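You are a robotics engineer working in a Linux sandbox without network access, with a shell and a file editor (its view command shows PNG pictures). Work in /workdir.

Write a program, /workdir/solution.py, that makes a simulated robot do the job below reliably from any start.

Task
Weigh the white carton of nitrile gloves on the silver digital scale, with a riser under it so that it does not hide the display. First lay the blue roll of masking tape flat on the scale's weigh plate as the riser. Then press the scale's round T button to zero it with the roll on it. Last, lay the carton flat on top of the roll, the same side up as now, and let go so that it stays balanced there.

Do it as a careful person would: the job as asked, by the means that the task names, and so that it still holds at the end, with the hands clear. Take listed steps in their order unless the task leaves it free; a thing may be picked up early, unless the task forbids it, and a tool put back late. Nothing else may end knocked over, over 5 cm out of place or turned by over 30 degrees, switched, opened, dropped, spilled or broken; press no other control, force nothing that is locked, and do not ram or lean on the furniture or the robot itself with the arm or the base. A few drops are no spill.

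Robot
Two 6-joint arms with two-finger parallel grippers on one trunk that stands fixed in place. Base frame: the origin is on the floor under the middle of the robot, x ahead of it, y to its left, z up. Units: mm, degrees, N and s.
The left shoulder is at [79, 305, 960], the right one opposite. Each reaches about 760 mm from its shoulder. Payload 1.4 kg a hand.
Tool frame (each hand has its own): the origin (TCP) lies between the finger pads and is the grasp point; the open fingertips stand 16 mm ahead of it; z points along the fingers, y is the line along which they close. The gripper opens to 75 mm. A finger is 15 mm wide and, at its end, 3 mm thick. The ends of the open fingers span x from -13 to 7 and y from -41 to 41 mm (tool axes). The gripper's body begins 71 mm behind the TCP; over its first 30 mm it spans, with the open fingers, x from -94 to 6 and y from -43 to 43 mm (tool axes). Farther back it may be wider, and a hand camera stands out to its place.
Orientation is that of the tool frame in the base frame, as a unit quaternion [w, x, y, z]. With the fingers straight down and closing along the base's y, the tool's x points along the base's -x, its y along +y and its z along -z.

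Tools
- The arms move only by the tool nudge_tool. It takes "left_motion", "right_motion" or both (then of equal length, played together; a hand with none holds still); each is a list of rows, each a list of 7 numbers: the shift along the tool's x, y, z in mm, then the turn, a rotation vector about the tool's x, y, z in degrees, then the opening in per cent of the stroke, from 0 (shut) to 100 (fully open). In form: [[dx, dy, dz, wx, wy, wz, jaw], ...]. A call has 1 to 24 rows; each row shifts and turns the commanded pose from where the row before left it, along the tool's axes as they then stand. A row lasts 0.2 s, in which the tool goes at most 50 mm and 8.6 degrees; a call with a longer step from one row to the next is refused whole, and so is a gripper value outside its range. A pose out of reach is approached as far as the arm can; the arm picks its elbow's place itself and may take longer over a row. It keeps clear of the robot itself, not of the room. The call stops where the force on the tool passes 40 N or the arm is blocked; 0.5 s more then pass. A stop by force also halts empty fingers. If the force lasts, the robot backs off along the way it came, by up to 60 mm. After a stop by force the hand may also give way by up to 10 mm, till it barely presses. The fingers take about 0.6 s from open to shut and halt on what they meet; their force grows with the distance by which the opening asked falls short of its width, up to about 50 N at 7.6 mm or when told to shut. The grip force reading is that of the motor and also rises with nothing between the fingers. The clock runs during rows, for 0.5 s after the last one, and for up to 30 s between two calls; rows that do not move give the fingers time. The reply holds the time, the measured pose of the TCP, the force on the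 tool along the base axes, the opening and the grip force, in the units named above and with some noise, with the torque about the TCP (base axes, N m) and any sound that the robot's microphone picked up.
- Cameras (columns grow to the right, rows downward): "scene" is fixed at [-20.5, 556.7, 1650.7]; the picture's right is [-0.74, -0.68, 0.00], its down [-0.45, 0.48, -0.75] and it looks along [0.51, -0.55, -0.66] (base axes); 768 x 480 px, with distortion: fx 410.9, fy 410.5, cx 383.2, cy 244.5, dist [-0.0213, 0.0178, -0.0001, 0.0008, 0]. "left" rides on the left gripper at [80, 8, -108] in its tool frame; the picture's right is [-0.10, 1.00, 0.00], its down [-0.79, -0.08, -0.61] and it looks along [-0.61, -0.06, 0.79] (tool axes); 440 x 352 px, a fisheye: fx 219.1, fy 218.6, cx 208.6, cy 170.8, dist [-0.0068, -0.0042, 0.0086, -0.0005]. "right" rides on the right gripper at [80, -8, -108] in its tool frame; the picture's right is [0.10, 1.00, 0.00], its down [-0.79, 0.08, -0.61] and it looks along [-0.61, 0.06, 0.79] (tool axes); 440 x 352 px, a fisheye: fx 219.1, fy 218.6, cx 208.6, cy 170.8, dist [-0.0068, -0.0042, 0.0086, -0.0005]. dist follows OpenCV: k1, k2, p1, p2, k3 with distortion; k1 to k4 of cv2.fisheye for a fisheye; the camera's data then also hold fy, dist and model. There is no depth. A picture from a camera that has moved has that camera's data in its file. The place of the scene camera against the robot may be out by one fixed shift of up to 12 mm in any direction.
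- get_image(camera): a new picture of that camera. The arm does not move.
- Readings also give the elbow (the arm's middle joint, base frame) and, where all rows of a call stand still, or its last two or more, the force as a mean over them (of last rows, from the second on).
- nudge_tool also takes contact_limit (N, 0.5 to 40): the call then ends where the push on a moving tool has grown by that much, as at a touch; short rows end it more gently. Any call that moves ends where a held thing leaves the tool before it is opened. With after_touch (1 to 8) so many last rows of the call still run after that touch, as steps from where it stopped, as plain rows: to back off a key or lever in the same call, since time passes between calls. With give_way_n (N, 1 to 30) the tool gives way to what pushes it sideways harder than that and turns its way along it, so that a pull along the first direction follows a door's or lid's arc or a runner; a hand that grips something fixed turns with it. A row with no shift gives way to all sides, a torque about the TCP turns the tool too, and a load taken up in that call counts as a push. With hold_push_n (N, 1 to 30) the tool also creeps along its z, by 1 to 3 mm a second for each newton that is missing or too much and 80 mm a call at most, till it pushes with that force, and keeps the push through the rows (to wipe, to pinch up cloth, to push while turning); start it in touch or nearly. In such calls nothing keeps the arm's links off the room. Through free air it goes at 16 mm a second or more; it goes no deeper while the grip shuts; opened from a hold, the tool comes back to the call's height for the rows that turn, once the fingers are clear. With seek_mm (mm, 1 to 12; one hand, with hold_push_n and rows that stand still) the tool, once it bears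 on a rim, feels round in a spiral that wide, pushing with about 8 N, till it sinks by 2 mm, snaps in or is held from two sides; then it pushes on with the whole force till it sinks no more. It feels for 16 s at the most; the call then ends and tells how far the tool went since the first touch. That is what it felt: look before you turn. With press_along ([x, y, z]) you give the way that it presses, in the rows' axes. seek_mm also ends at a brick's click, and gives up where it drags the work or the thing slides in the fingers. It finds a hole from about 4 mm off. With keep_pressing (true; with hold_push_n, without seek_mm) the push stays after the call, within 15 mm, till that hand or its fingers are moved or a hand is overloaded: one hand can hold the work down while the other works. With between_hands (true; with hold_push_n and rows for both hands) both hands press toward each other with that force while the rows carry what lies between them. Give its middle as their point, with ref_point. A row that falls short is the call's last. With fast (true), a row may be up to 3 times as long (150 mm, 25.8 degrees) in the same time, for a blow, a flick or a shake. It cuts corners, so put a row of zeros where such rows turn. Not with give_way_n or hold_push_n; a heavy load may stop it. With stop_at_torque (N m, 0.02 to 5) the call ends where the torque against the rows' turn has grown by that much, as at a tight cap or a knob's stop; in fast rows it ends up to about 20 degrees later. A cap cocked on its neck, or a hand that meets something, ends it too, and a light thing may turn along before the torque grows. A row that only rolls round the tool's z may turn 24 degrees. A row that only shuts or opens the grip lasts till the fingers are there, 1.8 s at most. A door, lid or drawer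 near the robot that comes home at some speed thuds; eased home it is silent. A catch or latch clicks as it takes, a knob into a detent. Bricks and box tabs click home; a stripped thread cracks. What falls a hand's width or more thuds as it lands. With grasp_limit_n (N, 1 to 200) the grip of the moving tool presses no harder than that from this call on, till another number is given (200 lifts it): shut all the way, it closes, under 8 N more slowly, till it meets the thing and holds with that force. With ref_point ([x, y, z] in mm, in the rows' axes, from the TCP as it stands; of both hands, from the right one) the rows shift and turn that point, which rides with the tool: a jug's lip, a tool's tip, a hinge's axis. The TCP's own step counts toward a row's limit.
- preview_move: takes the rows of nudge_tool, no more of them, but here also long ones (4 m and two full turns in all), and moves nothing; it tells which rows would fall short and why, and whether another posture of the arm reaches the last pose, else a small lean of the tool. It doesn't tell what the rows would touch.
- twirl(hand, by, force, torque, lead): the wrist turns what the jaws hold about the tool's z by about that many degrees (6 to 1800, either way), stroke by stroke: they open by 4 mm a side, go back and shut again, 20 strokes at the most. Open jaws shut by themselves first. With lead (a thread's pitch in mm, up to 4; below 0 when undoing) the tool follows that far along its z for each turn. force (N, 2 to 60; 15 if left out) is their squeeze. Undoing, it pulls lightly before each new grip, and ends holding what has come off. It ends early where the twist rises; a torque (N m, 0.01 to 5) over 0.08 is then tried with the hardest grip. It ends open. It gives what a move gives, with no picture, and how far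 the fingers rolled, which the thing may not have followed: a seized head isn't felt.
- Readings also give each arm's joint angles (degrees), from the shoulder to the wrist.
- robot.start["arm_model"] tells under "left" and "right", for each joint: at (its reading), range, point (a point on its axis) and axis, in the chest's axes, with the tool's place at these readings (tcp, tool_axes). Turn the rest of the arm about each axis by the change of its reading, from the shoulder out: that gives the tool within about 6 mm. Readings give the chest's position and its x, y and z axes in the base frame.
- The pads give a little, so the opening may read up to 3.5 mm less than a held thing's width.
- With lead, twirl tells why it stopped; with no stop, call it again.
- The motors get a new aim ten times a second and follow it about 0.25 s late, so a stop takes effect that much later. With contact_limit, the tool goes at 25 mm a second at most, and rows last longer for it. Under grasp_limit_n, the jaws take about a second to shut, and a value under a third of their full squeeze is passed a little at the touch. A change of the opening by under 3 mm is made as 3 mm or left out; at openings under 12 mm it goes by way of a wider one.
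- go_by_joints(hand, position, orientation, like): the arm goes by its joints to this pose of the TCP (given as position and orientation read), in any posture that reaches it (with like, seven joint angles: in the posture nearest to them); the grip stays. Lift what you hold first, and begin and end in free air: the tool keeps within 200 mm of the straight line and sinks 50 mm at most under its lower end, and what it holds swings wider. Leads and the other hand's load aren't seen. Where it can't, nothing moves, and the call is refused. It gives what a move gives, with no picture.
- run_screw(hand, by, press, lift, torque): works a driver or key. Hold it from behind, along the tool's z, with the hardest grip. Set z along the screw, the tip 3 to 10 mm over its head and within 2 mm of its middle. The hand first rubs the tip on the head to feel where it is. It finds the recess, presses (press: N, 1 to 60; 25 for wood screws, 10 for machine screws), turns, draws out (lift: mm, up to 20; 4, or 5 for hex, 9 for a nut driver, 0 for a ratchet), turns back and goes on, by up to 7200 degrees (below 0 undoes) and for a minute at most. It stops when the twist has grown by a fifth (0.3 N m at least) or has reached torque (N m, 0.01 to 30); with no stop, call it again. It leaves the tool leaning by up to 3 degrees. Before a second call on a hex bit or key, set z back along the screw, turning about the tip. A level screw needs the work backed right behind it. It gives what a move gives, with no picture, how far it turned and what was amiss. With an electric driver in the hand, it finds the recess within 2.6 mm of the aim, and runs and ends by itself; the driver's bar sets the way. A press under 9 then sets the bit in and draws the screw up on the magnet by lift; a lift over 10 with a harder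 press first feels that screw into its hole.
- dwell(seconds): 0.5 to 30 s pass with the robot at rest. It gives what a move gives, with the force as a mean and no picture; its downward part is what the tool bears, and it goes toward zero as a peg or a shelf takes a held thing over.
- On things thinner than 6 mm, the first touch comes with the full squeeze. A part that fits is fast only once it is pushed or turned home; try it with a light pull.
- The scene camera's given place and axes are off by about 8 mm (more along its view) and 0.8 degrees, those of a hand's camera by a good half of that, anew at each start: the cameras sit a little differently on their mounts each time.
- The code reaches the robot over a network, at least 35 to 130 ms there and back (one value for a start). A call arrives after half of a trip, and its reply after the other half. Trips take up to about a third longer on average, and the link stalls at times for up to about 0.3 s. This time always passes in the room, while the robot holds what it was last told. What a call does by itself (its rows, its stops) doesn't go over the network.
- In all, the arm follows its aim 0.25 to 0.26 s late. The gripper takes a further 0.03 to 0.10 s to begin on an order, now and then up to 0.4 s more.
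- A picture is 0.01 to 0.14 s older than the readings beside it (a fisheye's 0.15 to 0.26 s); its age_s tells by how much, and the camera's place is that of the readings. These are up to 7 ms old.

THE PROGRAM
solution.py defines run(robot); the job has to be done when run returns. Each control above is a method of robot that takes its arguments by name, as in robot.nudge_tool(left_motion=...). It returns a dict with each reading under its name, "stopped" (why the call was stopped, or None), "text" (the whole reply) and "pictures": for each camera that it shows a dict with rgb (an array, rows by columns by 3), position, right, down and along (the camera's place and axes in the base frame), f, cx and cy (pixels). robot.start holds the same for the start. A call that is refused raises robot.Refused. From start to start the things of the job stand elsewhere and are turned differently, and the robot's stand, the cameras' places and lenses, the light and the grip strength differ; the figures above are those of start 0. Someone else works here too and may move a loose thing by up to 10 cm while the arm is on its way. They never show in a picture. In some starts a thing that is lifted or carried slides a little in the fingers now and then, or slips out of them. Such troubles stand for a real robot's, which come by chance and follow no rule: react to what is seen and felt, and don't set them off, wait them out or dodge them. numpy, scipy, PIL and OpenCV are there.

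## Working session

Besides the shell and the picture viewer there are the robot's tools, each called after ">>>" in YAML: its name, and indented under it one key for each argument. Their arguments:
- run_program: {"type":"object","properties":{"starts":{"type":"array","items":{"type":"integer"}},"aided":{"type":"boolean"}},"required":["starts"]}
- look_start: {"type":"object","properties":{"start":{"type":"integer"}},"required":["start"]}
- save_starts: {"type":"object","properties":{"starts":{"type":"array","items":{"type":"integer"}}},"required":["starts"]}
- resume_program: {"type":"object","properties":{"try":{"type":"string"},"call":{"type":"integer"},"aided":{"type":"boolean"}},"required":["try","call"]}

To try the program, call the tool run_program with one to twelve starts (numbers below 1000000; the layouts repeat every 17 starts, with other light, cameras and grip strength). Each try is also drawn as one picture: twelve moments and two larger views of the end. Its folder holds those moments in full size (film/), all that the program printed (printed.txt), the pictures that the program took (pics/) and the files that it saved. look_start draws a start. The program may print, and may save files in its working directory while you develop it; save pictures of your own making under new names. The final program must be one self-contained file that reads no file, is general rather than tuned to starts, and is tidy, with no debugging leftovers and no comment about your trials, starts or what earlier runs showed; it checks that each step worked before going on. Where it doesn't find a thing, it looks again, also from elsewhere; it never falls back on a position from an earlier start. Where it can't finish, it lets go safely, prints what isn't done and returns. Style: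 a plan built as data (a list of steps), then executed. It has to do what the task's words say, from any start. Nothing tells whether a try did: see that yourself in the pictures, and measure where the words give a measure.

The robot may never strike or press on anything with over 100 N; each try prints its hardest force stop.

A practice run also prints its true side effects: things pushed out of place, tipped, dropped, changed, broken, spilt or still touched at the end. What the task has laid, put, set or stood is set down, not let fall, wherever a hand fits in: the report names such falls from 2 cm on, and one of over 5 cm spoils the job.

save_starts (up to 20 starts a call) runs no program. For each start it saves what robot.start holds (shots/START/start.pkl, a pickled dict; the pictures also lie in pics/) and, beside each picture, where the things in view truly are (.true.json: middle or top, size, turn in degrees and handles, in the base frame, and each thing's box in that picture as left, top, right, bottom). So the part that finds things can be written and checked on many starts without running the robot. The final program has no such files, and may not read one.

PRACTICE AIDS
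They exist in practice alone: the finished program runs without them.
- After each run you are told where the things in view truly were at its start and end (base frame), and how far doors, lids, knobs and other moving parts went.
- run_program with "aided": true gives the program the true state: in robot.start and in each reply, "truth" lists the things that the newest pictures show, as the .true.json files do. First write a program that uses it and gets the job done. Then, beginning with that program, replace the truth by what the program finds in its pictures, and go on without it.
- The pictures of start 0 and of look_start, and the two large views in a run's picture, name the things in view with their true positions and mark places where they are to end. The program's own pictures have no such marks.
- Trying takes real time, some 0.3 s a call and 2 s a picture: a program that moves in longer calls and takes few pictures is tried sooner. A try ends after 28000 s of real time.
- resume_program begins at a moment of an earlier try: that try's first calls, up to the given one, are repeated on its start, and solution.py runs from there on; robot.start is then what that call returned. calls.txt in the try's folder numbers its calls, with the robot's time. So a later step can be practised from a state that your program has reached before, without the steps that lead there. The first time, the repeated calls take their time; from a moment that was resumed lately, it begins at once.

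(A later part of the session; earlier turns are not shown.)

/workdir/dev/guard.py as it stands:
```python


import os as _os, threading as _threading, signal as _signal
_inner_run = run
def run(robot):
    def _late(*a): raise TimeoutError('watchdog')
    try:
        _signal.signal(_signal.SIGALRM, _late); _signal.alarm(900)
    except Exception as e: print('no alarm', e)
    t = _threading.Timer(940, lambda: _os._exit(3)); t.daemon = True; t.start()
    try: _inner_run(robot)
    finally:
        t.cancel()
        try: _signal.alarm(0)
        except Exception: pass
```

View /workdir/pics/z.png

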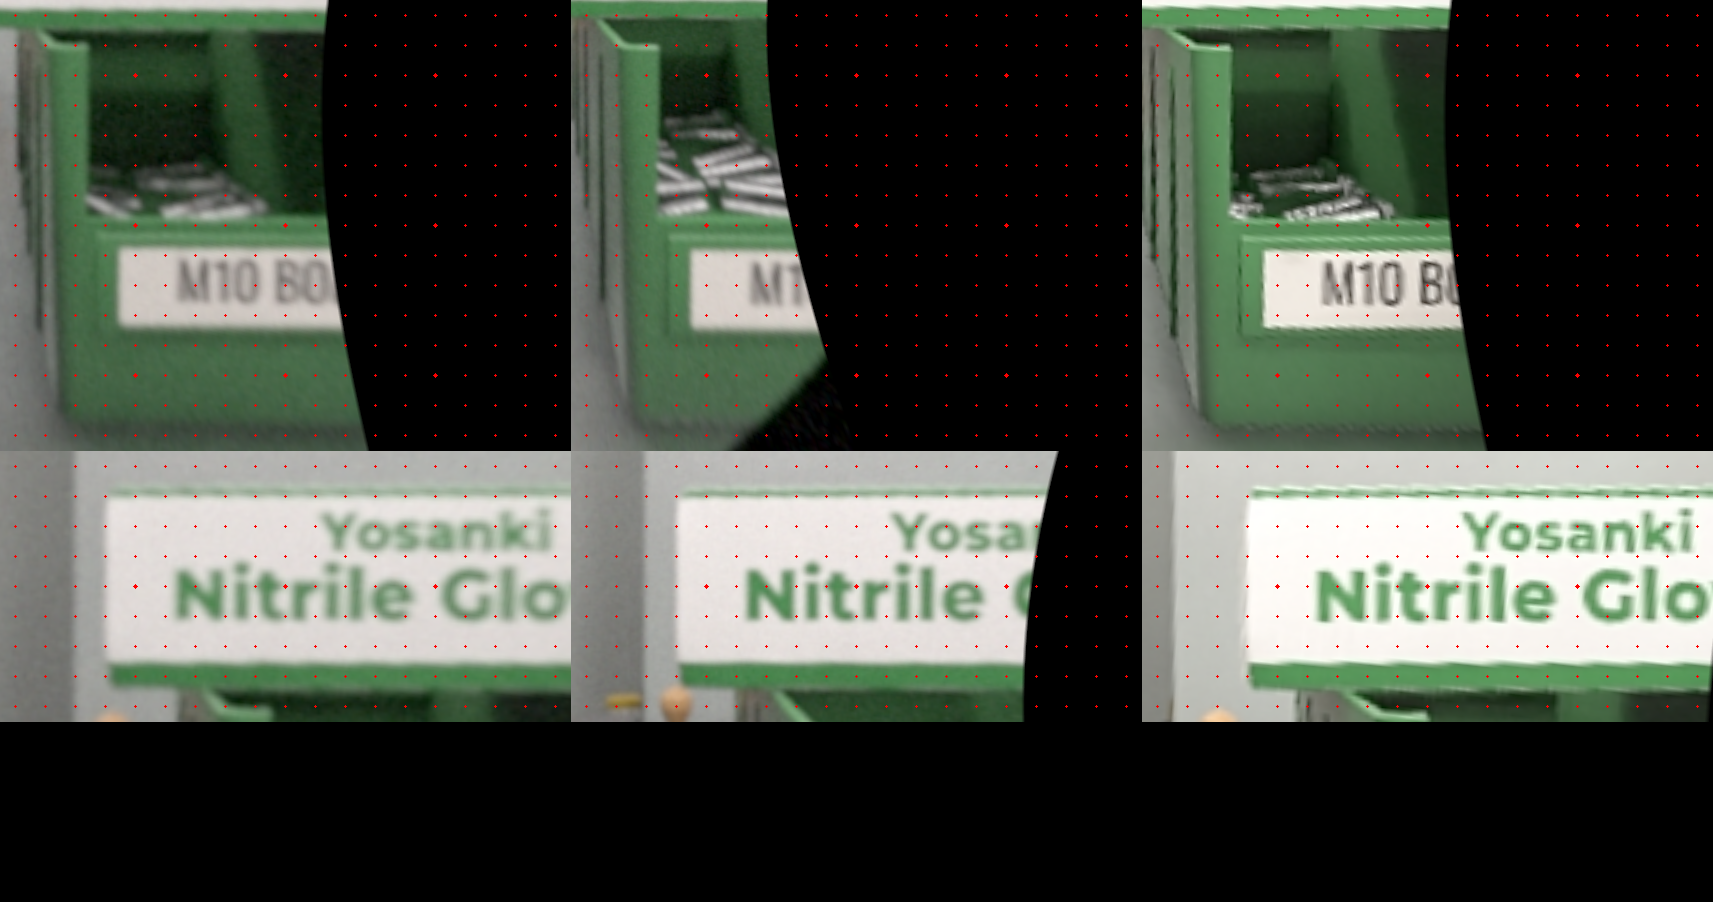

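```bash
cd /workdir/dev; wc -l p*.py; cat build.sh; cat p0_head.py p1_geom.py p2_view.py
```

```text
    4 p0_head.py
  142 p1_geom.py
  205 p2_view.py
   41 p3_roll.py
   87 p4_scale.py
  119 p5_carton.py
  224 p6_arm.py
  250 p7_plan.py
  530 p8_job.py
 1602 total
#!/bin/bash
# dev build (default) or final build
cd /workdir/dev
if [ "$1" = final ]; then cat p[0-8]_*.py | grep -v 'TRACE(' > ../solution.py; else cat p[0-8]_*.py trace.py guard.py > ../solution.py; fi
python3 -m py_compile ../solution.py && wc -l ../solution.py
"""Weigh the glove carton: roll of tape onto the scale, press T, carton onto the roll.

Units are mm, degrees and N. Poses are in the robot's base frame unless named otherwise.
"""
import math
from dataclasses import dataclass
from itertools import product
from typing import Callable

import cv2
import numpy as np
from scipy import ndimage
from scipy.spatial.transform import Rotation

UP = np.array([0.0, 0.0, 1.0])


# ---------------------------------------------------------------- geometry

def vec(*values):
    return np.array(values, float)


def unit(v):
    return v / np.linalg.norm(v, axis=-1, keepdims=True)


def rot(rotvec):
    """Rotation matrix of a rotation vector in degrees."""
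    return cv2.Rodrigues(np.radians(np.asarray(rotvec, float)))[0]


def rotvec(matrix):
    return np.degrees(Rotation.from_matrix(matrix).as_rotvec())


def rot_z(angle):
    return rot([0, 0, angle])


def heading(v):
    return math.degrees(math.atan2(v[1], v[0]))


def wrap(angle, period=360):
    return (angle + period / 2) % period - period / 2


def angle_about(axis, a, b):
    """Turn about the axis that takes direction a towards direction b."""
    a, b = a - axis * (a @ axis), b - axis * (b @ axis)
    return math.degrees(math.atan2(axis @ np.cross(a, b), a @ b))


def turn_between(a, b):
    """Smallest rotation that takes unit vector a to unit vector b."""
    axis = np.cross(a, b)
    sine = np.linalg.norm(axis)
    return rot(axis / max(sine, 1e-9) * math.degrees(math.atan2(sine, a @ b)))


def flat_distance(a, b):
    return math.hypot(a[0] - b[0], a[1] - b[1])


@dataclass
class Pose:
    p: np.ndarray
    R: np.ndarray

    def __matmul__(self, other):
        return Pose(self.p + self.R @ other.p, self.R @ other.R)

    def __call__(self, points):
        return np.asarray(points, float) @ self.R.T + self.p

    def inv(self):
        return Pose(-self.R.T @ self.p, self.R.T)

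    def shifted(self, shift):
        return Pose(self.p + shift, self.R)

    def turned(self, turn, pivot):
        return Pose(pivot + turn @ (self.p - pivot), turn @ self.R)

    @property
    def yaw(self):
        return heading(self.R[:, 0])


def level(position, yaw=0.0):
    return Pose(np.array(position, float), rot_z(yaw))


def attitude(azimuth, tilt, roll=0.0):
    """Tool axes with the fingers tilted from straight down towards the azimuth."""
    return rot_z(azimuth) @ rot([0, -tilt, 0]) @ np.diag([-1.0, 1.0, -1.0]) @ rot_z(roll)


class Kinematics:
    """One arm: a turning base, three joints that pitch in one plane, wrist yaw and wrist roll."""

    JOINTS = [0, 1, 3, 4, 5, 6]

    def __init__(self, start, hand):
        model = start["arm_model"][hand]
        chest = Pose(vec(*start["chest position"]), np.array(start["chest axes"], float).T)
        self.rest = vec(*model["at"])[self.JOINTS]
        self.range = np.array(model["range"], float)[self.JOINTS]
        self.points = chest(model["point"])[self.JOINTS]
        self.axes = unit(np.array(model["axis"], float)[self.JOINTS] @ chest.R.T)
        self.tool = chest @ Pose(vec(*model["tcp"]), rot(rotvec(np.array(model["tool_axes"], float).T)))
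        self.base = self.points[0]
        wrist = self.points[5] + self.axes[5] * ((self.points[4] - self.points[5]) @ self.axes[5])
        self.wrist = self.tool.inv()(wrist)
        self.ahead = np.cross(self.axes[1], UP)
        # In the arm's plane a point is the complex number reach + i * height.
        chain = [complex((p - self.base) @ self.ahead, p[2]) for p in (*self.points[1:4], wrist)]
        self.shoulder, self.links = chain[0], np.diff(chain)

    def forward(self, joints):
        pose = level([0, 0, 0])
        for point, axis, angle in zip(self.points, self.axes, joints - self.rest):
            turn = rot(axis * angle)
            pose = pose @ Pose(point - turn @ point, turn)
        return pose @ self.tool

    def inverse(self, pose, offsets=0.0):
        """Joint angles, and the slack: degrees from their readings to a limit, or mm to full stretch."""
        wrist = pose(self.wrist)
        ahead = unit((wrist - self.base) * [1, 1, 0])
        last = complex(pose.R[:, 2] @ ahead, pose.R[2, 2])
        upper, fore, short = np.abs(self.links)
        span = complex((wrist - self.base) @ ahead, wrist[2]) - short * last / max(abs(last), 1e-9) - self.shoulder
        lift = math.acos(np.clip((upper ** 2 + abs(span) ** 2 - fore ** 2) / (2 * upper * abs(span)), -1, 1))
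        first = upper * np.exp(1j * (np.angle(span) + lift))
        pitch = -np.angle(np.array([first, span - first, last]) / self.links, deg=True)
        change = [angle_about(self.axes[0], self.ahead, ahead), *wrap(np.diff(pitch, prepend=0))]
        left = (rot(self.axes[0] * change[0]) @ rot(self.axes[1] * pitch[2])).T @ pose.R @ self.tool.R.T
        change.append(angle_about(self.axes[4], self.axes[5], left @ self.axes[5]))
        left = rot(self.axes[4] * change[4]).T @ left
        change.append(angle_about(self.axes[5], self.axes[4], left @ self.axes[4]))
        joints = self.rest + change
        joints[5] = wrap(joints[5])
        room = np.minimum(joints - offsets - self.range[:, 0], self.range[:, 1] - joints + offsets)
        return joints, min(room.min(), upper + fore - abs(span))


# ---------------------------------------------------------------- the things and the gripper

BENCH = 940.0

# The roll's frame lies in the middle of its lower face.
ROLL_RADIUS, ROLL_BLUE_FROM, ROLL_WALL, ROLL_HEIGHT = 56.0, 41.0, 47.0, 25.0

# The scale's frame lies in the middle of its weigh plate, with x away from the display.
PLATE = BENCH + 18
SCALE_MIDDLE, SCALE_HALF, SCALE_CORNER = vec(-18, 0, 0), vec(110, 85), 18.0
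DISPLAY, DISPLAY_HALF = vec(-104, 0, 0), vec(12.5, 29)
BUTTON, BUTTON_RADIUS = vec(-104, -55, 2), 9.0

# The carton's frame lies in its middle, with x away from the printed side that faces the robot.
CARTON_HALF = vec(61, 107.5, 33)
BIN_HALF = vec(117.5, 75, 62.5)
CARTON_ON_BIN = BENCH + 2 * BIN_HALF[2] + CARTON_HALF[2]

WEIGHTS = {"roll": 1.0, "carton": 4.2}

# A finger in the tool frame, y counted outward from its pad.
FINGER_BACK = np.array([[7, 3, 16], [7, 6.3, -6], [7, 16, -32], [7, 24.5, -52], [7, 24.5, -65]])
FINGER_PAD = np.array([[-4, 0, 15], [-22, 0, -9], [-35, 0, -30], [-44, 0, -46], [-52, 0, -60]], float)
STROKE = 75.0


def polyline(corners, spacing):
    corners = np.asarray(corners, float)
    run = np.r_[0, np.cumsum(np.linalg.norm(np.diff(corners, axis=0), axis=1))]
    at = np.linspace(0, run[-1], max(2, round(run[-1] / spacing) + 1))
    return np.column_stack([np.interp(at, run, axis) for axis in corners.T])


def arc(centre, radius, first=0.0, last=355.0, count=60):
    angles = np.radians(np.linspace(first, last, count))
    return centre + radius * np.column_stack([np.cos(angles), np.sin(angles), 0 * angles])


def finger(points, side, opening):
    return (points + [0, opening / 2, 0]) * [1, side, 1]


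# ---------------------------------------------------------------- pictures

def camera_pose(picture):
    axes = np.array([picture["right"], picture["down"], picture["along"]], float).T
    return Pose(vec(*picture["position"]), rot(rotvec(axes)))


class View:
    """A picture, the place it was taken from, and which of its pixels show the room."""

    def __init__(self, picture, pose, doubt=(25.0, 1.0)):
        self.pose, self.doubt = pose, doubt
        self.focal, self.centre = vec(picture["f"], picture["fy"]), vec(picture["cx"], picture["cy"])
        self.dist, self.fisheye = picture["dist"], picture["model"] == "fisheye"
        red, green, blue = cv2.split(np.asarray(picture["rgb"], np.float32))
        self.red = red
        self.light = np.log((red + green + blue) / 3 + 12)
        self.blue = (blue - red) / (blue + red + 30)
        self.green = (2 * green - red - blue) / (2 * green + red + blue + 60)
        self.clear = np.zeros_like(red)
        self.clear[1:-1, 1:-1] = 1
        if self.fisheye:
            rows, columns = np.indices(red.shape)
            self.clear[np.hypot(columns - self.centre[0], rows - self.centre[1]) > 240] = 0

    def project(self, points):
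        x, y, z = np.moveaxis(self.pose.inv()(points), -1, 0)
        off = np.hypot(x, y) + 1e-9
        angle = np.minimum(np.arctan2(off, z), 1.4 if self.fisheye else 1.1)
        if self.fisheye:
            radius = angle * np.polyval([*self.dist[::-1], 1], angle ** 2)
            return np.stack([x, y], -1) * (radius / off)[..., None] * self.focal + self.centre
        k1, k2, p1, p2, k3 = self.dist
        x, y, square = x * np.tan(angle) / off, y * np.tan(angle) / off, np.tan(angle) ** 2
        gain = np.polyval([k3, k2, k1, 1], square) + 2 * (p1 * y + p2 * x)
        return np.stack([x * gain + p2 * square, y * gain + p1 * square], -1) * self.focal + self.centre

    def hide(self, points, margin=5):
        """Leave out what lies behind the convex body with these corners."""
        hull = cv2.convexHull(np.round(self.project(points)).astype(np.int32))
        cv2.fillConvexPoly(self.clear, hull, 0)
        cv2.polylines(self.clear, [hull], True, 0, 2 * margin)

    def sample(self, image, points):
        """The image's values at points in space, and whether the points are in sight."""
        pixels = self.project(points)
        return pick(image, pixels), pick(self.clear, pixels) > 0.99

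    def rectify(self, image, frame, half, cell):
        """A square-on picture of the frame's xy plane, x along its columns and y along its rows."""
        x, y = grid(half, cell)
        values, seen = self.sample(image, frame(np.stack([x, y, 0 * x], -1)))
        return halved(values), np.float32(halved(seen) > 0.99)

    def span(self, point, size):
        """How many pixels a thing of this size covers at that point."""
        return size * self.focal[0] / np.linalg.norm(point - self.pose.p)

    def height_doubt(self, point):
        return math.hypot(self.doubt[0], math.radians(self.doubt[1]) * flat_distance(point, self.pose.p))


def grid(half, cell):
    """Sample points, two by two to a cell, of a rectangle about the origin."""
    return np.meshgrid(*((np.arange(-2 * n, 2 * n + 2) - 0.5) * cell / 2 for n in np.round(vec(*half) / cell)))


def halved(image):
    return cv2.resize(np.float32(image), None, fx=0.5, fy=0.5, interpolation=cv2.INTER_AREA)


def pick(image, pixels):
    grid = np.float32(pixels).reshape(-1, pixels.shape[-2], 2)
    return cv2.remap(image, grid, None, cv2.INTER_LINEAR).reshape(pixels.shape[:-1])


def blur(image, sigma, weight=None):
    if weight is None:
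        return cv2.GaussianBlur(image, (0, 0), sigma)
    return blur(image * weight, sigma) / (blur(weight, sigma) + 1e-6)


def peaks(score, frame, cell, count, apart):
    """The places of the highest local maxima of a rectified picture, with their scores."""
    tops = np.argwhere((score == ndimage.maximum_filter(score, 2 * round(apart / cell) + 1)) & (score > 0))
    tops = sorted(tops, key=lambda top: -score[tuple(top)])[:count]
    middle = (np.array(score.shape) - 1) / 2
    return [(frame([*((top - middle) * cell)[::-1], 0]), float(score[tuple(top)])) for top in tops]


@dataclass
class Sighting:
    pose: Pose
    covariance: np.ndarray
    quality: float


@dataclass
class Edge:
    """A line on a thing. Across it one of the images changes by about 1: upward to its left, if `signed`."""
    images: list
    points: np.ndarray
    signed: bool = True


def twisted(pose, twist):
    return Pose(pose.p + twist[:3], rot(twist[3:]) @ pose.R)


def jacobian(function, at, step=0.2):
    """The function's value and its slopes."""
    slopes = [(function(at + e) - function(at - e)) / (2 * step) for e in step * np.eye(len(at))]
    return function(at), np.column_stack(slopes)


def trace(view, pose, edge, reach):
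    """Search across a projected edge: normals, the places found, and their weights."""
    pixels = view.project(pose(edge.points))
    along = unit(np.gradient(pixels, axis=0) + 1e-9)
    normals = np.column_stack([along[:, 1], -along[:, 0]])
    offsets = np.arange(-reach - 1, reach + 1.01, 0.25)
    across = pixels[:, None] + offsets[:, None] * normals[:, None]
    profiles = ndimage.gaussian_filter([pick(image, across) for image in edge.images], (0, 0.7, 1.5), mode="nearest")
    rises = profiles[..., 8:] - profiles[..., :-8]
    rise = rises.max(axis=0) if edge.signed else np.linalg.norm(rises, axis=0)
    offsets = offsets[4:-4]
    best = np.argmax(rise * np.exp(-0.5 * (offsets / (1.2 * reach)) ** 2), axis=1)
    around = np.abs(offsets - offsets[best, None]) <= 1
    strength = np.max(rise * around, axis=1)
    crest = around * np.maximum(rise - 0.7 * strength[:, None], 0) + 1e-9 * around
    found = pixels + normals * (crest @ offsets / crest.sum(axis=1))[:, None]
    seen = (pick(view.clear, found[:, None] + normals[:, None] * [[-2], [0], [2]]) > 0.99).all(axis=1)
    return normals, found, np.clip(strength, 0, 1) ** 2 * seen, seen


def fit_edges(view, guess, doubt, edges_at, reaches):
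    """Move a thing's pose, within `doubt` (three shifts, three turns), till its edges meet the picture's."""
    twist, prior = np.zeros(6), np.diag(1 / np.square(doubt))
    for reach in reaches:
        pose = twisted(guess, twist)
        edges = edges_at(view, pose)
        points = np.vstack([edge.points for edge in edges])
        normals, found, weights, seen = map(np.concatenate, zip(*(trace(view, pose, e, reach) for e in edges)))
        for _ in range(4):
            miss, slope = jacobian(
                lambda t: np.sum((view.project(twisted(guess, t)(points)) - found) * normals, axis=1), twist)
            trust = weights / (1 + (miss / (0.35 * reach)) ** 2)
            weighted = slope.T * trust / (0.5 * reach) ** 2
            information = weighted @ slope + prior
            twist = twist - np.linalg.solve(information, weighted @ miss + prior @ twist)
    quality = np.sum(weights * (np.abs(miss) < 1)) / max(seen.sum(), 0.45 * len(seen))
    return Sighting(twisted(guess, twist), np.linalg.inv(information), float(quality))


def level_doubt(view, point, turn):
    shift = 2 * view.height_doubt(point) + 30
    return vec(shift, shift, view.height_doubt(point), view.doubt[1], view.doubt[1], turn)


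def narrowing(first, last=2.0):
    return [*np.geomspace(max(first, last), last, 4), last]
```

```bash
cd /workdir/dev; cat p3_roll.py p4_scale.py
```

```text
# ---------------------------------------------------------------- finding the roll

def roll_edges(view, pose):
    """The outline of the blue tape: from above with the hole in it, from low down only its flank."""
    eye = pose.inv()(view.pose.p)
    near = math.degrees(math.acos(min(1.0, ROLL_RADIUS / math.hypot(eye[0], eye[1]))))
    facing, top = heading(eye), ROLL_HEIGHT * UP
    front = arc(0 * UP, ROLL_RADIUS, facing - near + 5, facing + near - 5, 30)
    right, left = arc(0 * UP, ROLL_RADIUS, facing + near, facing - near, 2)
    lines = [front, polyline([right, right + top], 3)[1:-1], polyline([left + top, left], 3)[1:-1]] * (near > 30)
    if eye[2] > ROLL_HEIGHT + 12:
        lines += [arc(top, ROLL_BLUE_FROM)[::-1], arc(top, ROLL_RADIUS, facing + near + 5, facing - near + 355, 40)]
    else:
        lines.append(front[::-1] + top)
    return [Edge([view.blue / 0.09], line) for line in lines]


def fit_roll(view, guess, doubt):
    reach = view.span(guess.p, 14)
    return fit_edges(view, guess, doubt, roll_edges, narrowing(reach))


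def find_roll(view, expected, half):
    """The roll within `half` of its expected place, lying flat or nearly so, or None."""
    cell, top = 4.0, ROLL_HEIGHT * UP
    frame = level(expected + top)
    blue, seen = view.rectify(view.blue, frame, vec(*half) + ROLL_RADIUS, cell)
    radius = cell * np.hypot(*np.mgrid[-20:21, -20:21])

    def mean(inner, outer):
        band = np.float32((radius >= inner) & (radius <= outer))
        total, count = (cv2.filter2D(a, -1, band, borderType=cv2.BORDER_CONSTANT) for a in (blue * seen, seen))
        return total / np.maximum(count, 0.4 * band.sum())

    spare = vec(0, 0, 10, 6, 6, 0) * view.fisheye
    score = mean(ROLL_BLUE_FROM, ROLL_RADIUS) - 0.7 * mean(0, 32) - 0.3 * mean(66, 80)
    places = [expected] + [place - top for place, value in peaks(score, frame, cell, 3, 30) if value > 0.05]
    found = [fit_roll(view, level(place), level_doubt(view, place, 0.1) + spare) for place in places]
    return max((s for s in found if s.quality > 0.6), key=lambda s: s.quality, default=None)


# ---------------------------------------------------------------- finding and reading the scale

def oblong(middle, half, spacing, corner=0.0):
    """The four sides of a rectangle without their corners, anticlockwise from the near one."""
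    corners = np.array([[-1, 1, 0], [-1, -1, 0], [1, -1, 0], [1, 1, 0], [-1, 1, 0]]) * [*half, 0] + middle
    return [polyline([a + corner * unit(b - a), b - corner * unit(b - a)], spacing)
            for a, b in zip(corners, corners[1:])]


SCALE_SIDES = oblong(SCALE_MIDDLE, SCALE_HALF, 7, SCALE_CORNER)
DISPLAY_SIDES = oblong(DISPLAY, DISPLAY_HALF, 3, 2)
BUTTON_RIM = arc(BUTTON, BUTTON_RADIUS, 0, 345, 24)[::-1]


def scale_edges(view, pose):
    tint = [view.light / 0.12, view.green / 0.015]
    return [*(Edge([view.light / 0.08], side, signed=False) for side in SCALE_SIDES),
            *(Edge(tint, side, signed=False) for side in DISPLAY_SIDES), Edge([view.light / 0.2], BUTTON_RIM)]


def edge_directions(view, frame, half, cell):
    """A square-on picture of the edges as complex numbers: twice their angle, and a length up to 1."""
    slopes = []
    for image in (view.light / 0.02, view.green / 0.004):
        flat, seen = view.rectify(image, frame, half, cell)
        down, across = np.gradient(blur(flat, 0.9, seen))
        slopes.append((across + 1j * down) * cv2.erode(seen, np.ones((3, 3))))
    return np.sum(np.square(slopes), axis=0) / (np.sum(np.abs(slopes) ** 2, axis=0) + 1)


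def scale_stencil(turn, cell, reach):
    """The edge directions that the scale shows about its display, after this turn and change of size."""
    stencil = np.zeros((2 * reach + 1, 2 * reach + 1), complex)
    for lines, share in ((SCALE_SIDES, 0.4), (DISPLAY_SIDES, 0.45), ([BUTTON_RIM], 0.15)):
        for line in lines:
            places = (line - DISPLAY) @ turn.T @ [1, 1j, 0] / cell
            along = np.gradient(places)
            rows, columns = (np.round(part).astype(int) + reach for part in (places.imag, places.real))
            inside = np.abs(places) < reach
            np.add.at(stencil, (rows[inside], columns[inside]),
                      (-share / sum(map(len, lines)) * (along / np.abs(along)) ** 2)[inside])
    return stencil


def scale_guesses(view, expected, half):
    cell, reach = 2.5, 60
    frame = level(expected(DISPLAY))
    field = edge_directions(view, frame, vec(*half) + cell * reach, cell)
    spread = min(0.15, view.height_doubt(frame.p) / abs(view.pose.p[2] - PLATE))
    sizes = 1 + np.arange(-round(spread / 0.04), round(spread / 0.04) + 1) * 0.05
    tries = list(product(range(-40, 41, 4), sizes))
    field = cv2.GaussianBlur(np.float32(np.dstack([field.real, field.imag])), (0, 0), 0.7)
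    scores = []
    for yaw, size in tries:
        stencil = scale_stencil(size * rot_z(yaw), cell, reach)
        scores.append(cv2.matchTemplate(field, np.float32(np.dstack([stencil.real, stencil.imag])), cv2.TM_CCORR))
    best = np.argmax(scores, axis=0)
    for place, value in peaks(np.max(scores, axis=0), frame, cell, 4, 12):
        column, row = np.round((place - frame.p)[:2] / cell + (np.array(best.shape[::-1]) - 1) / 2).astype(int)
        yaw, size = tries[best[row, column]]
        yield level(view.pose.p + (place - view.pose.p) / size - rot_z(yaw) @ DISPLAY, yaw), value


def fit_scale(view, guess):
    reach = view.span(guess(BUTTON), 6)
    return fit_edges(view, guess, level_doubt(view, guess.p, 6), scale_edges, narrowing(reach))


def find_scale(view, expected, half):
    """The scale within `half` of its expected pose, or None."""
    found = [fit_scale(view, guess) for guess, _ in scale_guesses(view, expected, half)]
    return max((s for s in found if s.quality > 0.3), key=lambda s: s.quality, default=None)


def lit_width(view, scale):
    """How wide the writing on the display is, or None if it is not all in sight."""
    cell = 0.75
    light, seen = view.rectify(view.light, scale @ level(DISPLAY), DISPLAY_HALF - [4, 2.5], cell)
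    if not seen.all():
        return None
    dark = blur(light, 1.0)
    dark = np.percentile(dark, 85) - dark.min(axis=1)
    inked = np.flatnonzero(dark > 0.45 * dark.max())
    TRACE("display", light, dark.max())
    return cell * np.ptp(inked) if dark.max() > 0.12 else None
```

```bash
cd /workdir/dev; cat p5_carton.py p6_arm.py
```

```text
# ---------------------------------------------------------------- finding the carton by its print

# The lettering on the carton, drawn in dots from no ink to full ink.
PRODUCT = """
            ..                .
           .##.              ##+ .++                    ..    .++
.#+    +#.  ++   ..          +#. .##                 .+####+  .##
+##+   ##.      .##.          .  .##                +#######. .##
+###+  ##.  ++ .####+ .++++. .+. .##   .+##+       .##+.  .+  .##   .+##+  .++   .++  ++#+.   .+##+.
+####+.##.  ## .####+ .####+ +#+ .##  .#####+      +##.       .##  +###### .##.  ##. ######. .###++
+########.  ##  .##.  .###.  +#+ .##  ##+  ##+     +##    ..  .##  ##+ .##+ +#+ .## +##  +#+++##+.
+##+#####.  ##  .##.  .##.   +#+ .##..###++##+     +##    +#+ .## .##.  +## .##.+#+ +##++##+..####+
+##..####.  ##. .##.  .##.   +#+ .##..###++++.     .##.   +#+ .## .##.  +#+  #####  +##....   ..+##+
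+##  .###.  ##. .##+  .##.   +#+ .##. +##....       +##+.+##+ .##  ##+.+##+  +###+  .##+...  ..++##+
+##   .##.  ##.  +###..##.   +#+ .##. .######       .+######. .##  .#####+    ###.   +#####. +####+.
.+.    .+   .+   .+++  ++.   .+.  ++    .+++.         .++++.   ++    +++.     .+.     ..+..   ....
"""
BRAND = """
                                         .+.
.+   ++                           .#.    .#+
.#+ .#+  ..     ..    .           .#.     .
 +#+#+  +###. .###+ .###+  +####. .#..## .#.
  ###. +#+.##.+#..   ..+#. +#++#+ .#+##. .#.
  +#+  +#  +#..###. .++##+ +#  ## .###+  .#.
  .#.  +#. +#. ..##.+#.+#+ +#  ## .####. .#.
  .#.  .####+ +###+ +#+##+ +#  ## .#..## .#.
   .     ...   ...   ..... ..  ..  .  ... ..
"""


@dataclass
class Face:
    """A printed face: its frame on the carton (x along the text, y up the text), words and stripes."""
    frame: Pose
    half: tuple
    words: list
    stripes: list

    def ink(self, cell):
        x, y = grid(self.half, cell)
        ink = np.zeros_like(x)
        for art, middle, pitch in self.words:
            lines = art.strip("\n").split("\n")
            width = max(map(len, lines))
            dots = np.array([[" .+#".index(c) / 3 for c in line.ljust(width)] for line in lines])
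            ink += ndimage.map_coordinates(dots, [(middle - y) / pitch + (len(lines) - 1) / 2,
                                                  x / pitch + (width - 1) / 2], order=1, mode="grid-constant")
        for low, high in self.stripes:
            ink += np.clip(np.minimum(y - low, high - y) / (cell / 2) + 0.5, 0, 1)
        return halved(ink)


SIDE = Face(Pose(vec(-CARTON_HALF[0], 0, 0), np.array([[0, 0, -1], [-1, 0, 0], [0, 1, 0.0]])), (102, 30),
            [(PRODUCT, -1.75, 1.75), (BRAND, 18.4, 1.75)], [(-33, -25.3), (30, 32)])
TOP = Face(level([0, 0, CARTON_HALF[2]], -90), (102, 27), [(PRODUCT, -2, 1.7)], [])


def detail(image, seen, sigma):
    return (blur(image, sigma, seen) - blur(image, 4 * sigma, seen)) * seen


def search_print(view, face, guess, half, cell):
    """Slide the print over the plane of the face; the best agreement and the carton's pose there."""
    ink = face.ink(cell)
    ink = detail(-ink, np.ones_like(ink), 3 / cell)
    frame = guess @ face.frame
    image, seen = view.rectify(view.red, frame, vec(*half) + face.half, cell)
    image = detail(image, seen, 3 / cell)

    def slide(a, b):
        return np.maximum(cv2.matchTemplate(a, b, cv2.TM_CCORR), 1e-6)

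    share = slide(seen, ink ** 2) / np.sum(ink ** 2)
    energy = slide(image ** 2, np.ones_like(ink)) + 4 * ink.size
    score = slide(image, ink) / np.sqrt(energy * np.sum(ink ** 2) * np.maximum(share, 0.5))
    place, value = (peaks(score, frame, cell, 1, 4 * cell) or [(frame.p, 0.0)])[0]
    return value, guess.shifted(place - frame.p)


def fit_print(view, face, guess, doubt):
    """Move the carton's pose, within `doubt`, till the print agrees with the picture."""
    twist, prior = np.zeros(6), np.diag(1 / np.square(doubt))
    pixel = 1 / view.span(guess(face.frame.p), 1)
    for sigma in np.geomspace(4, max(1.2, 0.7 * pixel), 3):
        cell = min(sigma, 3.0)
        ink = face.ink(cell)
        for _ in range(4):
            seen = view.rectify(view.red, twisted(guess, twist) @ face.frame, face.half, cell)[1]
            wanted = unit(detail(-ink, seen, sigma / cell).ravel() + 1e-9)

            def mismatch(t):
                image = view.rectify(view.red, twisted(guess, t) @ face.frame, face.half, cell)[0]
                return unit(detail(image, seen, sigma / cell).ravel() + 1e-9) - wanted

            miss, slope = jacobian(mismatch, twist)
            weighted = slope.T * 300 / sigma
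            information = weighted @ slope + prior
            twist = twist - np.linalg.solve(information, weighted @ miss + prior @ twist)
    quality = (1 - miss @ miss / 2) * min(1.0, seen.mean() / 0.22)
    return Sighting(twisted(guess, twist), np.linalg.inv(information), float(quality))


def find_carton(view, face, guess, half, depths=(0,), yaws=(0,), rolls=(0,)):
    """The carton, with that face within `half` of the guess in its own plane, or None."""
    normal = guess.R @ face.frame.R[:, 2]
    tries = [guess.turned(rot_z(yaw) @ rot(normal * roll), guess.p).shifted(normal * depth)
             for depth in depths for yaw in yaws for roll in rolls]
    cell = 3.0 if max(half) > 100 else 2.0
    hits = sorted((search_print(view, face, pose, half, cell) for pose in tries), key=lambda hit: -hit[0])
    for value, pose in hits[:3]:
        if value > 0.25:
            tilt = max(view.doubt[1], *rolls)
            found = fit_print(view, face, pose, vec(40, 40, view.height_doubt(pose.p), tilt, tilt, 8))
            TRACE("print", value, found.quality)
            if found.quality > 0.7:
                return found
    return None


# ---------------------------------------------------------------- an arm

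class Trouble(Exception):
    """A step did not work out as it should."""


def finger_edges(view, opening):
    edges = []
    for side in (-1, 1):
        back = polyline(finger(FINGER_BACK[:4], side, opening), 3)[:-4]
        pad = polyline(finger(FINGER_PAD[:3], side, opening), 3)[1:-4]
        edges += [Edge([view.light / 0.3], line) for line in (back[::side], pad[::-side])]
    return edges


class Arm:
    """An arm and its camera. `pose` is where the hand truly is, as far as the pictures have shown.

    The true joints differ from their readings by offsets. These are estimated with a Kalman filter from
    things that are known to lie level at a known height. The joints are soft, so the command (`aim`) leads
    them by what they give under the load, by their `friction` in the `sense` they last turned, and by a `bias`.
    """

    OFFSET_DOUBT = vec(1.0, 1.2, 1.5, 2.5, 2.0, 2.0)
    FRICTION = vec(0.19, 0.57, 0.37, 0.35, 0.26, 0.27)
    STIFFNESS = vec(80, 80, 80, 10, 10, 10)  # N m per radian
    HEAVY = 2.0

    def __init__(self, robot, hand, readings):
        self.robot, self.hand, self.readings = robot, hand, readings
        self.side = 1 if hand == "left" else -1
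        self.kinematics = Kinematics(robot.start, hand)
        self.mount = self.reported.inv() @ camera_pose(robot.start["pictures"][hand])
        self.offsets, self.covariance = np.zeros(6), np.diag(self.OFFSET_DOUBT ** 2)
        self.last_look = self.joints
        self.aim, self.sense, self.friction, self.bias = self.reported, np.zeros(6), self.FRICTION, np.zeros(6)
        self.weight, self.load_at = 0.0, np.zeros(3)
        self.jaw, self.heard = STROKE, ""

    def reading(self, name):
        return self.readings[f"{self.hand}_{name}"]

    @property
    def reported(self):
        w, x, y, z = self.reading("orientation")
        return Pose(vec(*self.reading("position")), Rotation.from_quat([x, y, z, w]).as_matrix())

    @property
    def joints(self):
        return self.kinematics.inverse(self.reported)[0]

    @property
    def pose(self):
        return self.kinematics.forward(self.joints + self.offsets)

    @property
    def opening(self):
        return self.reading("gripper_width")

    def slack(self, *poses):
        return min(self.kinematics.inverse(pose, self.offsets)[1] for pose in poses)

    # Seeing

    def effect(self, point):
        """How a thing that the camera sees at the point shifts and turns per degree of each offset."""
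        joints = self.joints + self.offsets
        here = self.kinematics.forward(joints).inv()
        changes = [self.kinematics.forward(joints + e) @ here for e in np.eye(6)]
        return np.array([[*(change(point) - point), *rotvec(change.R)] for change in changes]).T

    def look(self):
        travel = np.linalg.norm(self.joints - self.last_look)
        self.loosen(0.08 + min(0.012 * travel, 0.8))
        self.last_look = self.joints
        picture = self.robot.get_image(camera=self.hand)["pictures"][self.hand]
        hand = self.pose
        effect = self.effect(hand.p)
        spread = np.sqrt(np.diag(effect @ self.covariance @ effect.T))
        view = View(picture, hand @ self.mount, (spread[2] + 3, spread[3:5].max() + 0.5))
        solid = np.vstack([FINGER_BACK, FINGER_BACK * [1, 0, 1], FINGER_PAD])
        for side in (-1, 1):
            view.hide(hand(finger(solid, side, self.opening)))
        view.hide(hand(np.array([[x, y, z] for x in (6, -94) for y in (-66, 66) for z in (-62, -100)])))
        TRACE("look", self, picture, view)
        return view

    def find_camera(self):
        """Correct the camera's place on the gripper by where the open fingers show in its picture."""
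        view = View(self.robot.get_image(camera=self.hand)["pictures"][self.hand], self.mount)
        fingers = fit_edges(view, level([0, 0, 0]), vec(5, 5, 5, 0.3, 0.3, 0.3),
                            lambda v, _: finger_edges(v, self.opening), narrowing(14))
        TRACE("fingers", self.hand, fingers.pose.p, fingers.quality)
        if fingers.quality > 0.6:
            self.mount = fingers.pose.inv() @ self.mount
        return fingers.quality > 0.6

    def loosen(self, degrees):
        self.covariance = self.covariance + np.diag((degrees * vec(0.4, 0.6, 0.7, 1, 0.8, 0.8)) ** 2)

    def learn(self, view, sighting, height):
        """Take in that the thing just seen lies level at this height; returns its corrected pose."""
        seen, before = sighting.pose, self.pose
        miss = vec(height - seen.p[2], *rotvec(turn_between(seen.R[:, 2], UP))[:2])
        effect = self.effect(seen.p)[2:5]
        distance = np.linalg.norm(seen.p - before(self.mount.p))
        noise = sighting.covariance[2:5, 2:5] + np.diag((vec(1.0, 0.5, 0.5) * max(1, distance / 200) ** 2) ** 2)
        gain = self.covariance @ effect.T @ np.linalg.inv(effect @ self.covariance @ effect.T + noise)
        self.offsets = self.offsets + gain @ miss
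        self.covariance = (np.eye(6) - gain @ effect) @ self.covariance
        view.pose = self.pose @ self.mount
        TRACE("learn", self, sighting, miss)
        return self.pose @ before.inv() @ seen

    # Moving

    def give(self, joints):
        """Degrees by which each joint gives way to each newton of the load."""
        lever = jacobian(lambda q: self.kinematics.forward(q)(self.load_at)[2:], joints)[1][0]
        return np.degrees(np.degrees(lever) / 1000 / self.STIFFNESS)

    def route(self, goal, straight, step, least=1):
        """Shares of the way to the goal with the joint readings there, starting and ending gently."""
        start = self.pose
        first, last = (self.kinematics.inverse(pose)[0] for pose in (start, goal))
        turn = rotvec(goal.R @ start.R.T)
        length = max(np.linalg.norm(goal.p - start.p), 6 * np.linalg.norm(turn), 4 * np.abs(last - first).max())
        count = max(least, math.ceil(1.6 * length / step))
        for share in 0.5 - 0.5 * np.cos(np.linspace(0, math.pi, count + 1)[1:]):
            pose = Pose(start.p + share * (goal.p - start.p), rot(share * turn) @ start.R)
            joints = self.kinematics.inverse(pose)[0] if straight else first + share * (last - first)
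            yield share, joints - self.offsets

    def aims(self, route, weight):
        """Commands that keep the joints on the route against friction and a load that changes to `weight`."""
        resting, before, aims = self.joints, self.weight, []
        for share, joints in route:
            turning = np.abs(joints - resting) > 0.1
            self.sense = np.where(turning, np.sign(joints - resting), self.sense)
            resting = np.where(turning, joints, resting)
            self.weight = before + share * (weight - before)
            aims.append(self.within_range(resting + self.lead(resting)))
        return aims

    def within_range(self, joints):
        return np.clip(joints, *(self.kinematics.range + [0.5, -0.5]).T)

    def lead(self, joints):
        return self.bias + self.sense * self.friction + (self.weight * self.give(joints) if self.weight else 0)

    def adapt(self, turned):
        """Learn from how much farther than expected the joints that turned trail their command."""
        miss = (self.kinematics.inverse(self.aim)[0] - self.joints - self.lead(self.joints)) * turned
        TRACE("adapt", self, turned, miss)
        if np.abs(miss).max() < 1.5 + 0.3 * self.weight:
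            self.bias = np.clip(self.bias + 0.5 * miss, -1 - 0.3 * self.weight, 1 + 0.3 * self.weight)
            self.friction = np.clip(self.friction + 0.25 * miss * self.sense, 0.3 * self.FRICTION, 3 * self.FRICTION)

    def take_in(self, reply):
        """Note the readings; returns why the robot stopped the call, or None."""
        self.readings.update(reply)
        self.heard += reply.get("heard") or ""
        if reply["stopped"] or any("out of reach" in key for key in reply):
            self.aim, self.sense = self.reported, np.zeros(6)
        return reply["stopped"]

    def play(self, aims):
        """Pass through these commands, one row each."""
        jaw, rows = float(100 * self.jaw / STROKE), []
        while aims or rows:
            while aims and len(rows) < 18:
                aim, aims = self.kinematics.forward(aims[0]), aims[1:]
                step, self.aim = self.aim.inv() @ aim, aim
                turn = rotvec(step.R)
                parts = math.ceil(max(np.linalg.norm(step.p) / 48, np.linalg.norm(turn) / 8.4, 1e-9))
                rows += [[*map(float, rot(-turn * i / parts) @ step.p / parts), *map(float, turn / parts), jaw]
                         for i in range(parts)]
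            stopped = self.take_in(self.robot.nudge_tool(**{f"{self.hand}_motion": rows[:24]}))
            if stopped:
                return stopped
            rows = rows[24:]
        return None

    def convey(self, aims):
        """Pass through these commands by the joints: rows count as blocked while a heavy load bends the wrist."""
        for joints in aims:
            aim = self.kinematics.forward(joints)
            x, y, z, w = map(float, Rotation.from_matrix(aim.R).as_quat())
            reply = self.robot.go_by_joints(hand=self.hand, position=aim.p.tolist(), orientation=[w, x, y, z],
                                            like=np.insert(joints, 2, 0).tolist())
            self.aim = aim
            if self.take_in(reply):
                return reply["stopped"]
        return self.take_in(self.robot.dwell(seconds=0.8))

    def move(self, goal, straight=True, step=35, within=None, touching=False, weight=None):
        """Go to the goal, there bearing `weight`; with `within`, correct the end till it is that near."""
        weight = self.weight if weight is None else weight
        for _ in range(4 if within else 1):
            least = 1 if weight > self.HEAVY else 1 + round(3 * abs(weight - self.weight))
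            before, route = self.joints, list(self.route(goal, straight, step, least))
            aims = self.aims(route, weight)
            stopped = self.convey(aims) if weight > self.HEAVY else self.play(aims + aims[-1:])
            TRACE("move", self, goal, stopped)
            if touching:
                break
            if stopped:
                raise Trouble(f"the {self.hand} arm was stopped ({stopped})")
            self.adapt(np.abs(route[-1][1] - before) > 0.1)
            if not within or np.linalg.norm(self.pose.p - goal.p) < within:
                break

    def relax(self):
        """Let the command come to where the hand is, so that it neither pushes nor pulls."""
        self.weight, self.sense, self.friction, self.bias = 0.0, np.zeros(6), self.FRICTION, np.zeros(6)
        self.convey([self.within_range(self.joints)])
        TRACE("move", self, self.pose, "relax")

    def grip(self, opening):
        self.jaw = opening
        self.play([self.kinematics.inverse(self.aim)[0]] * 3)
        TRACE("grip", self)
```

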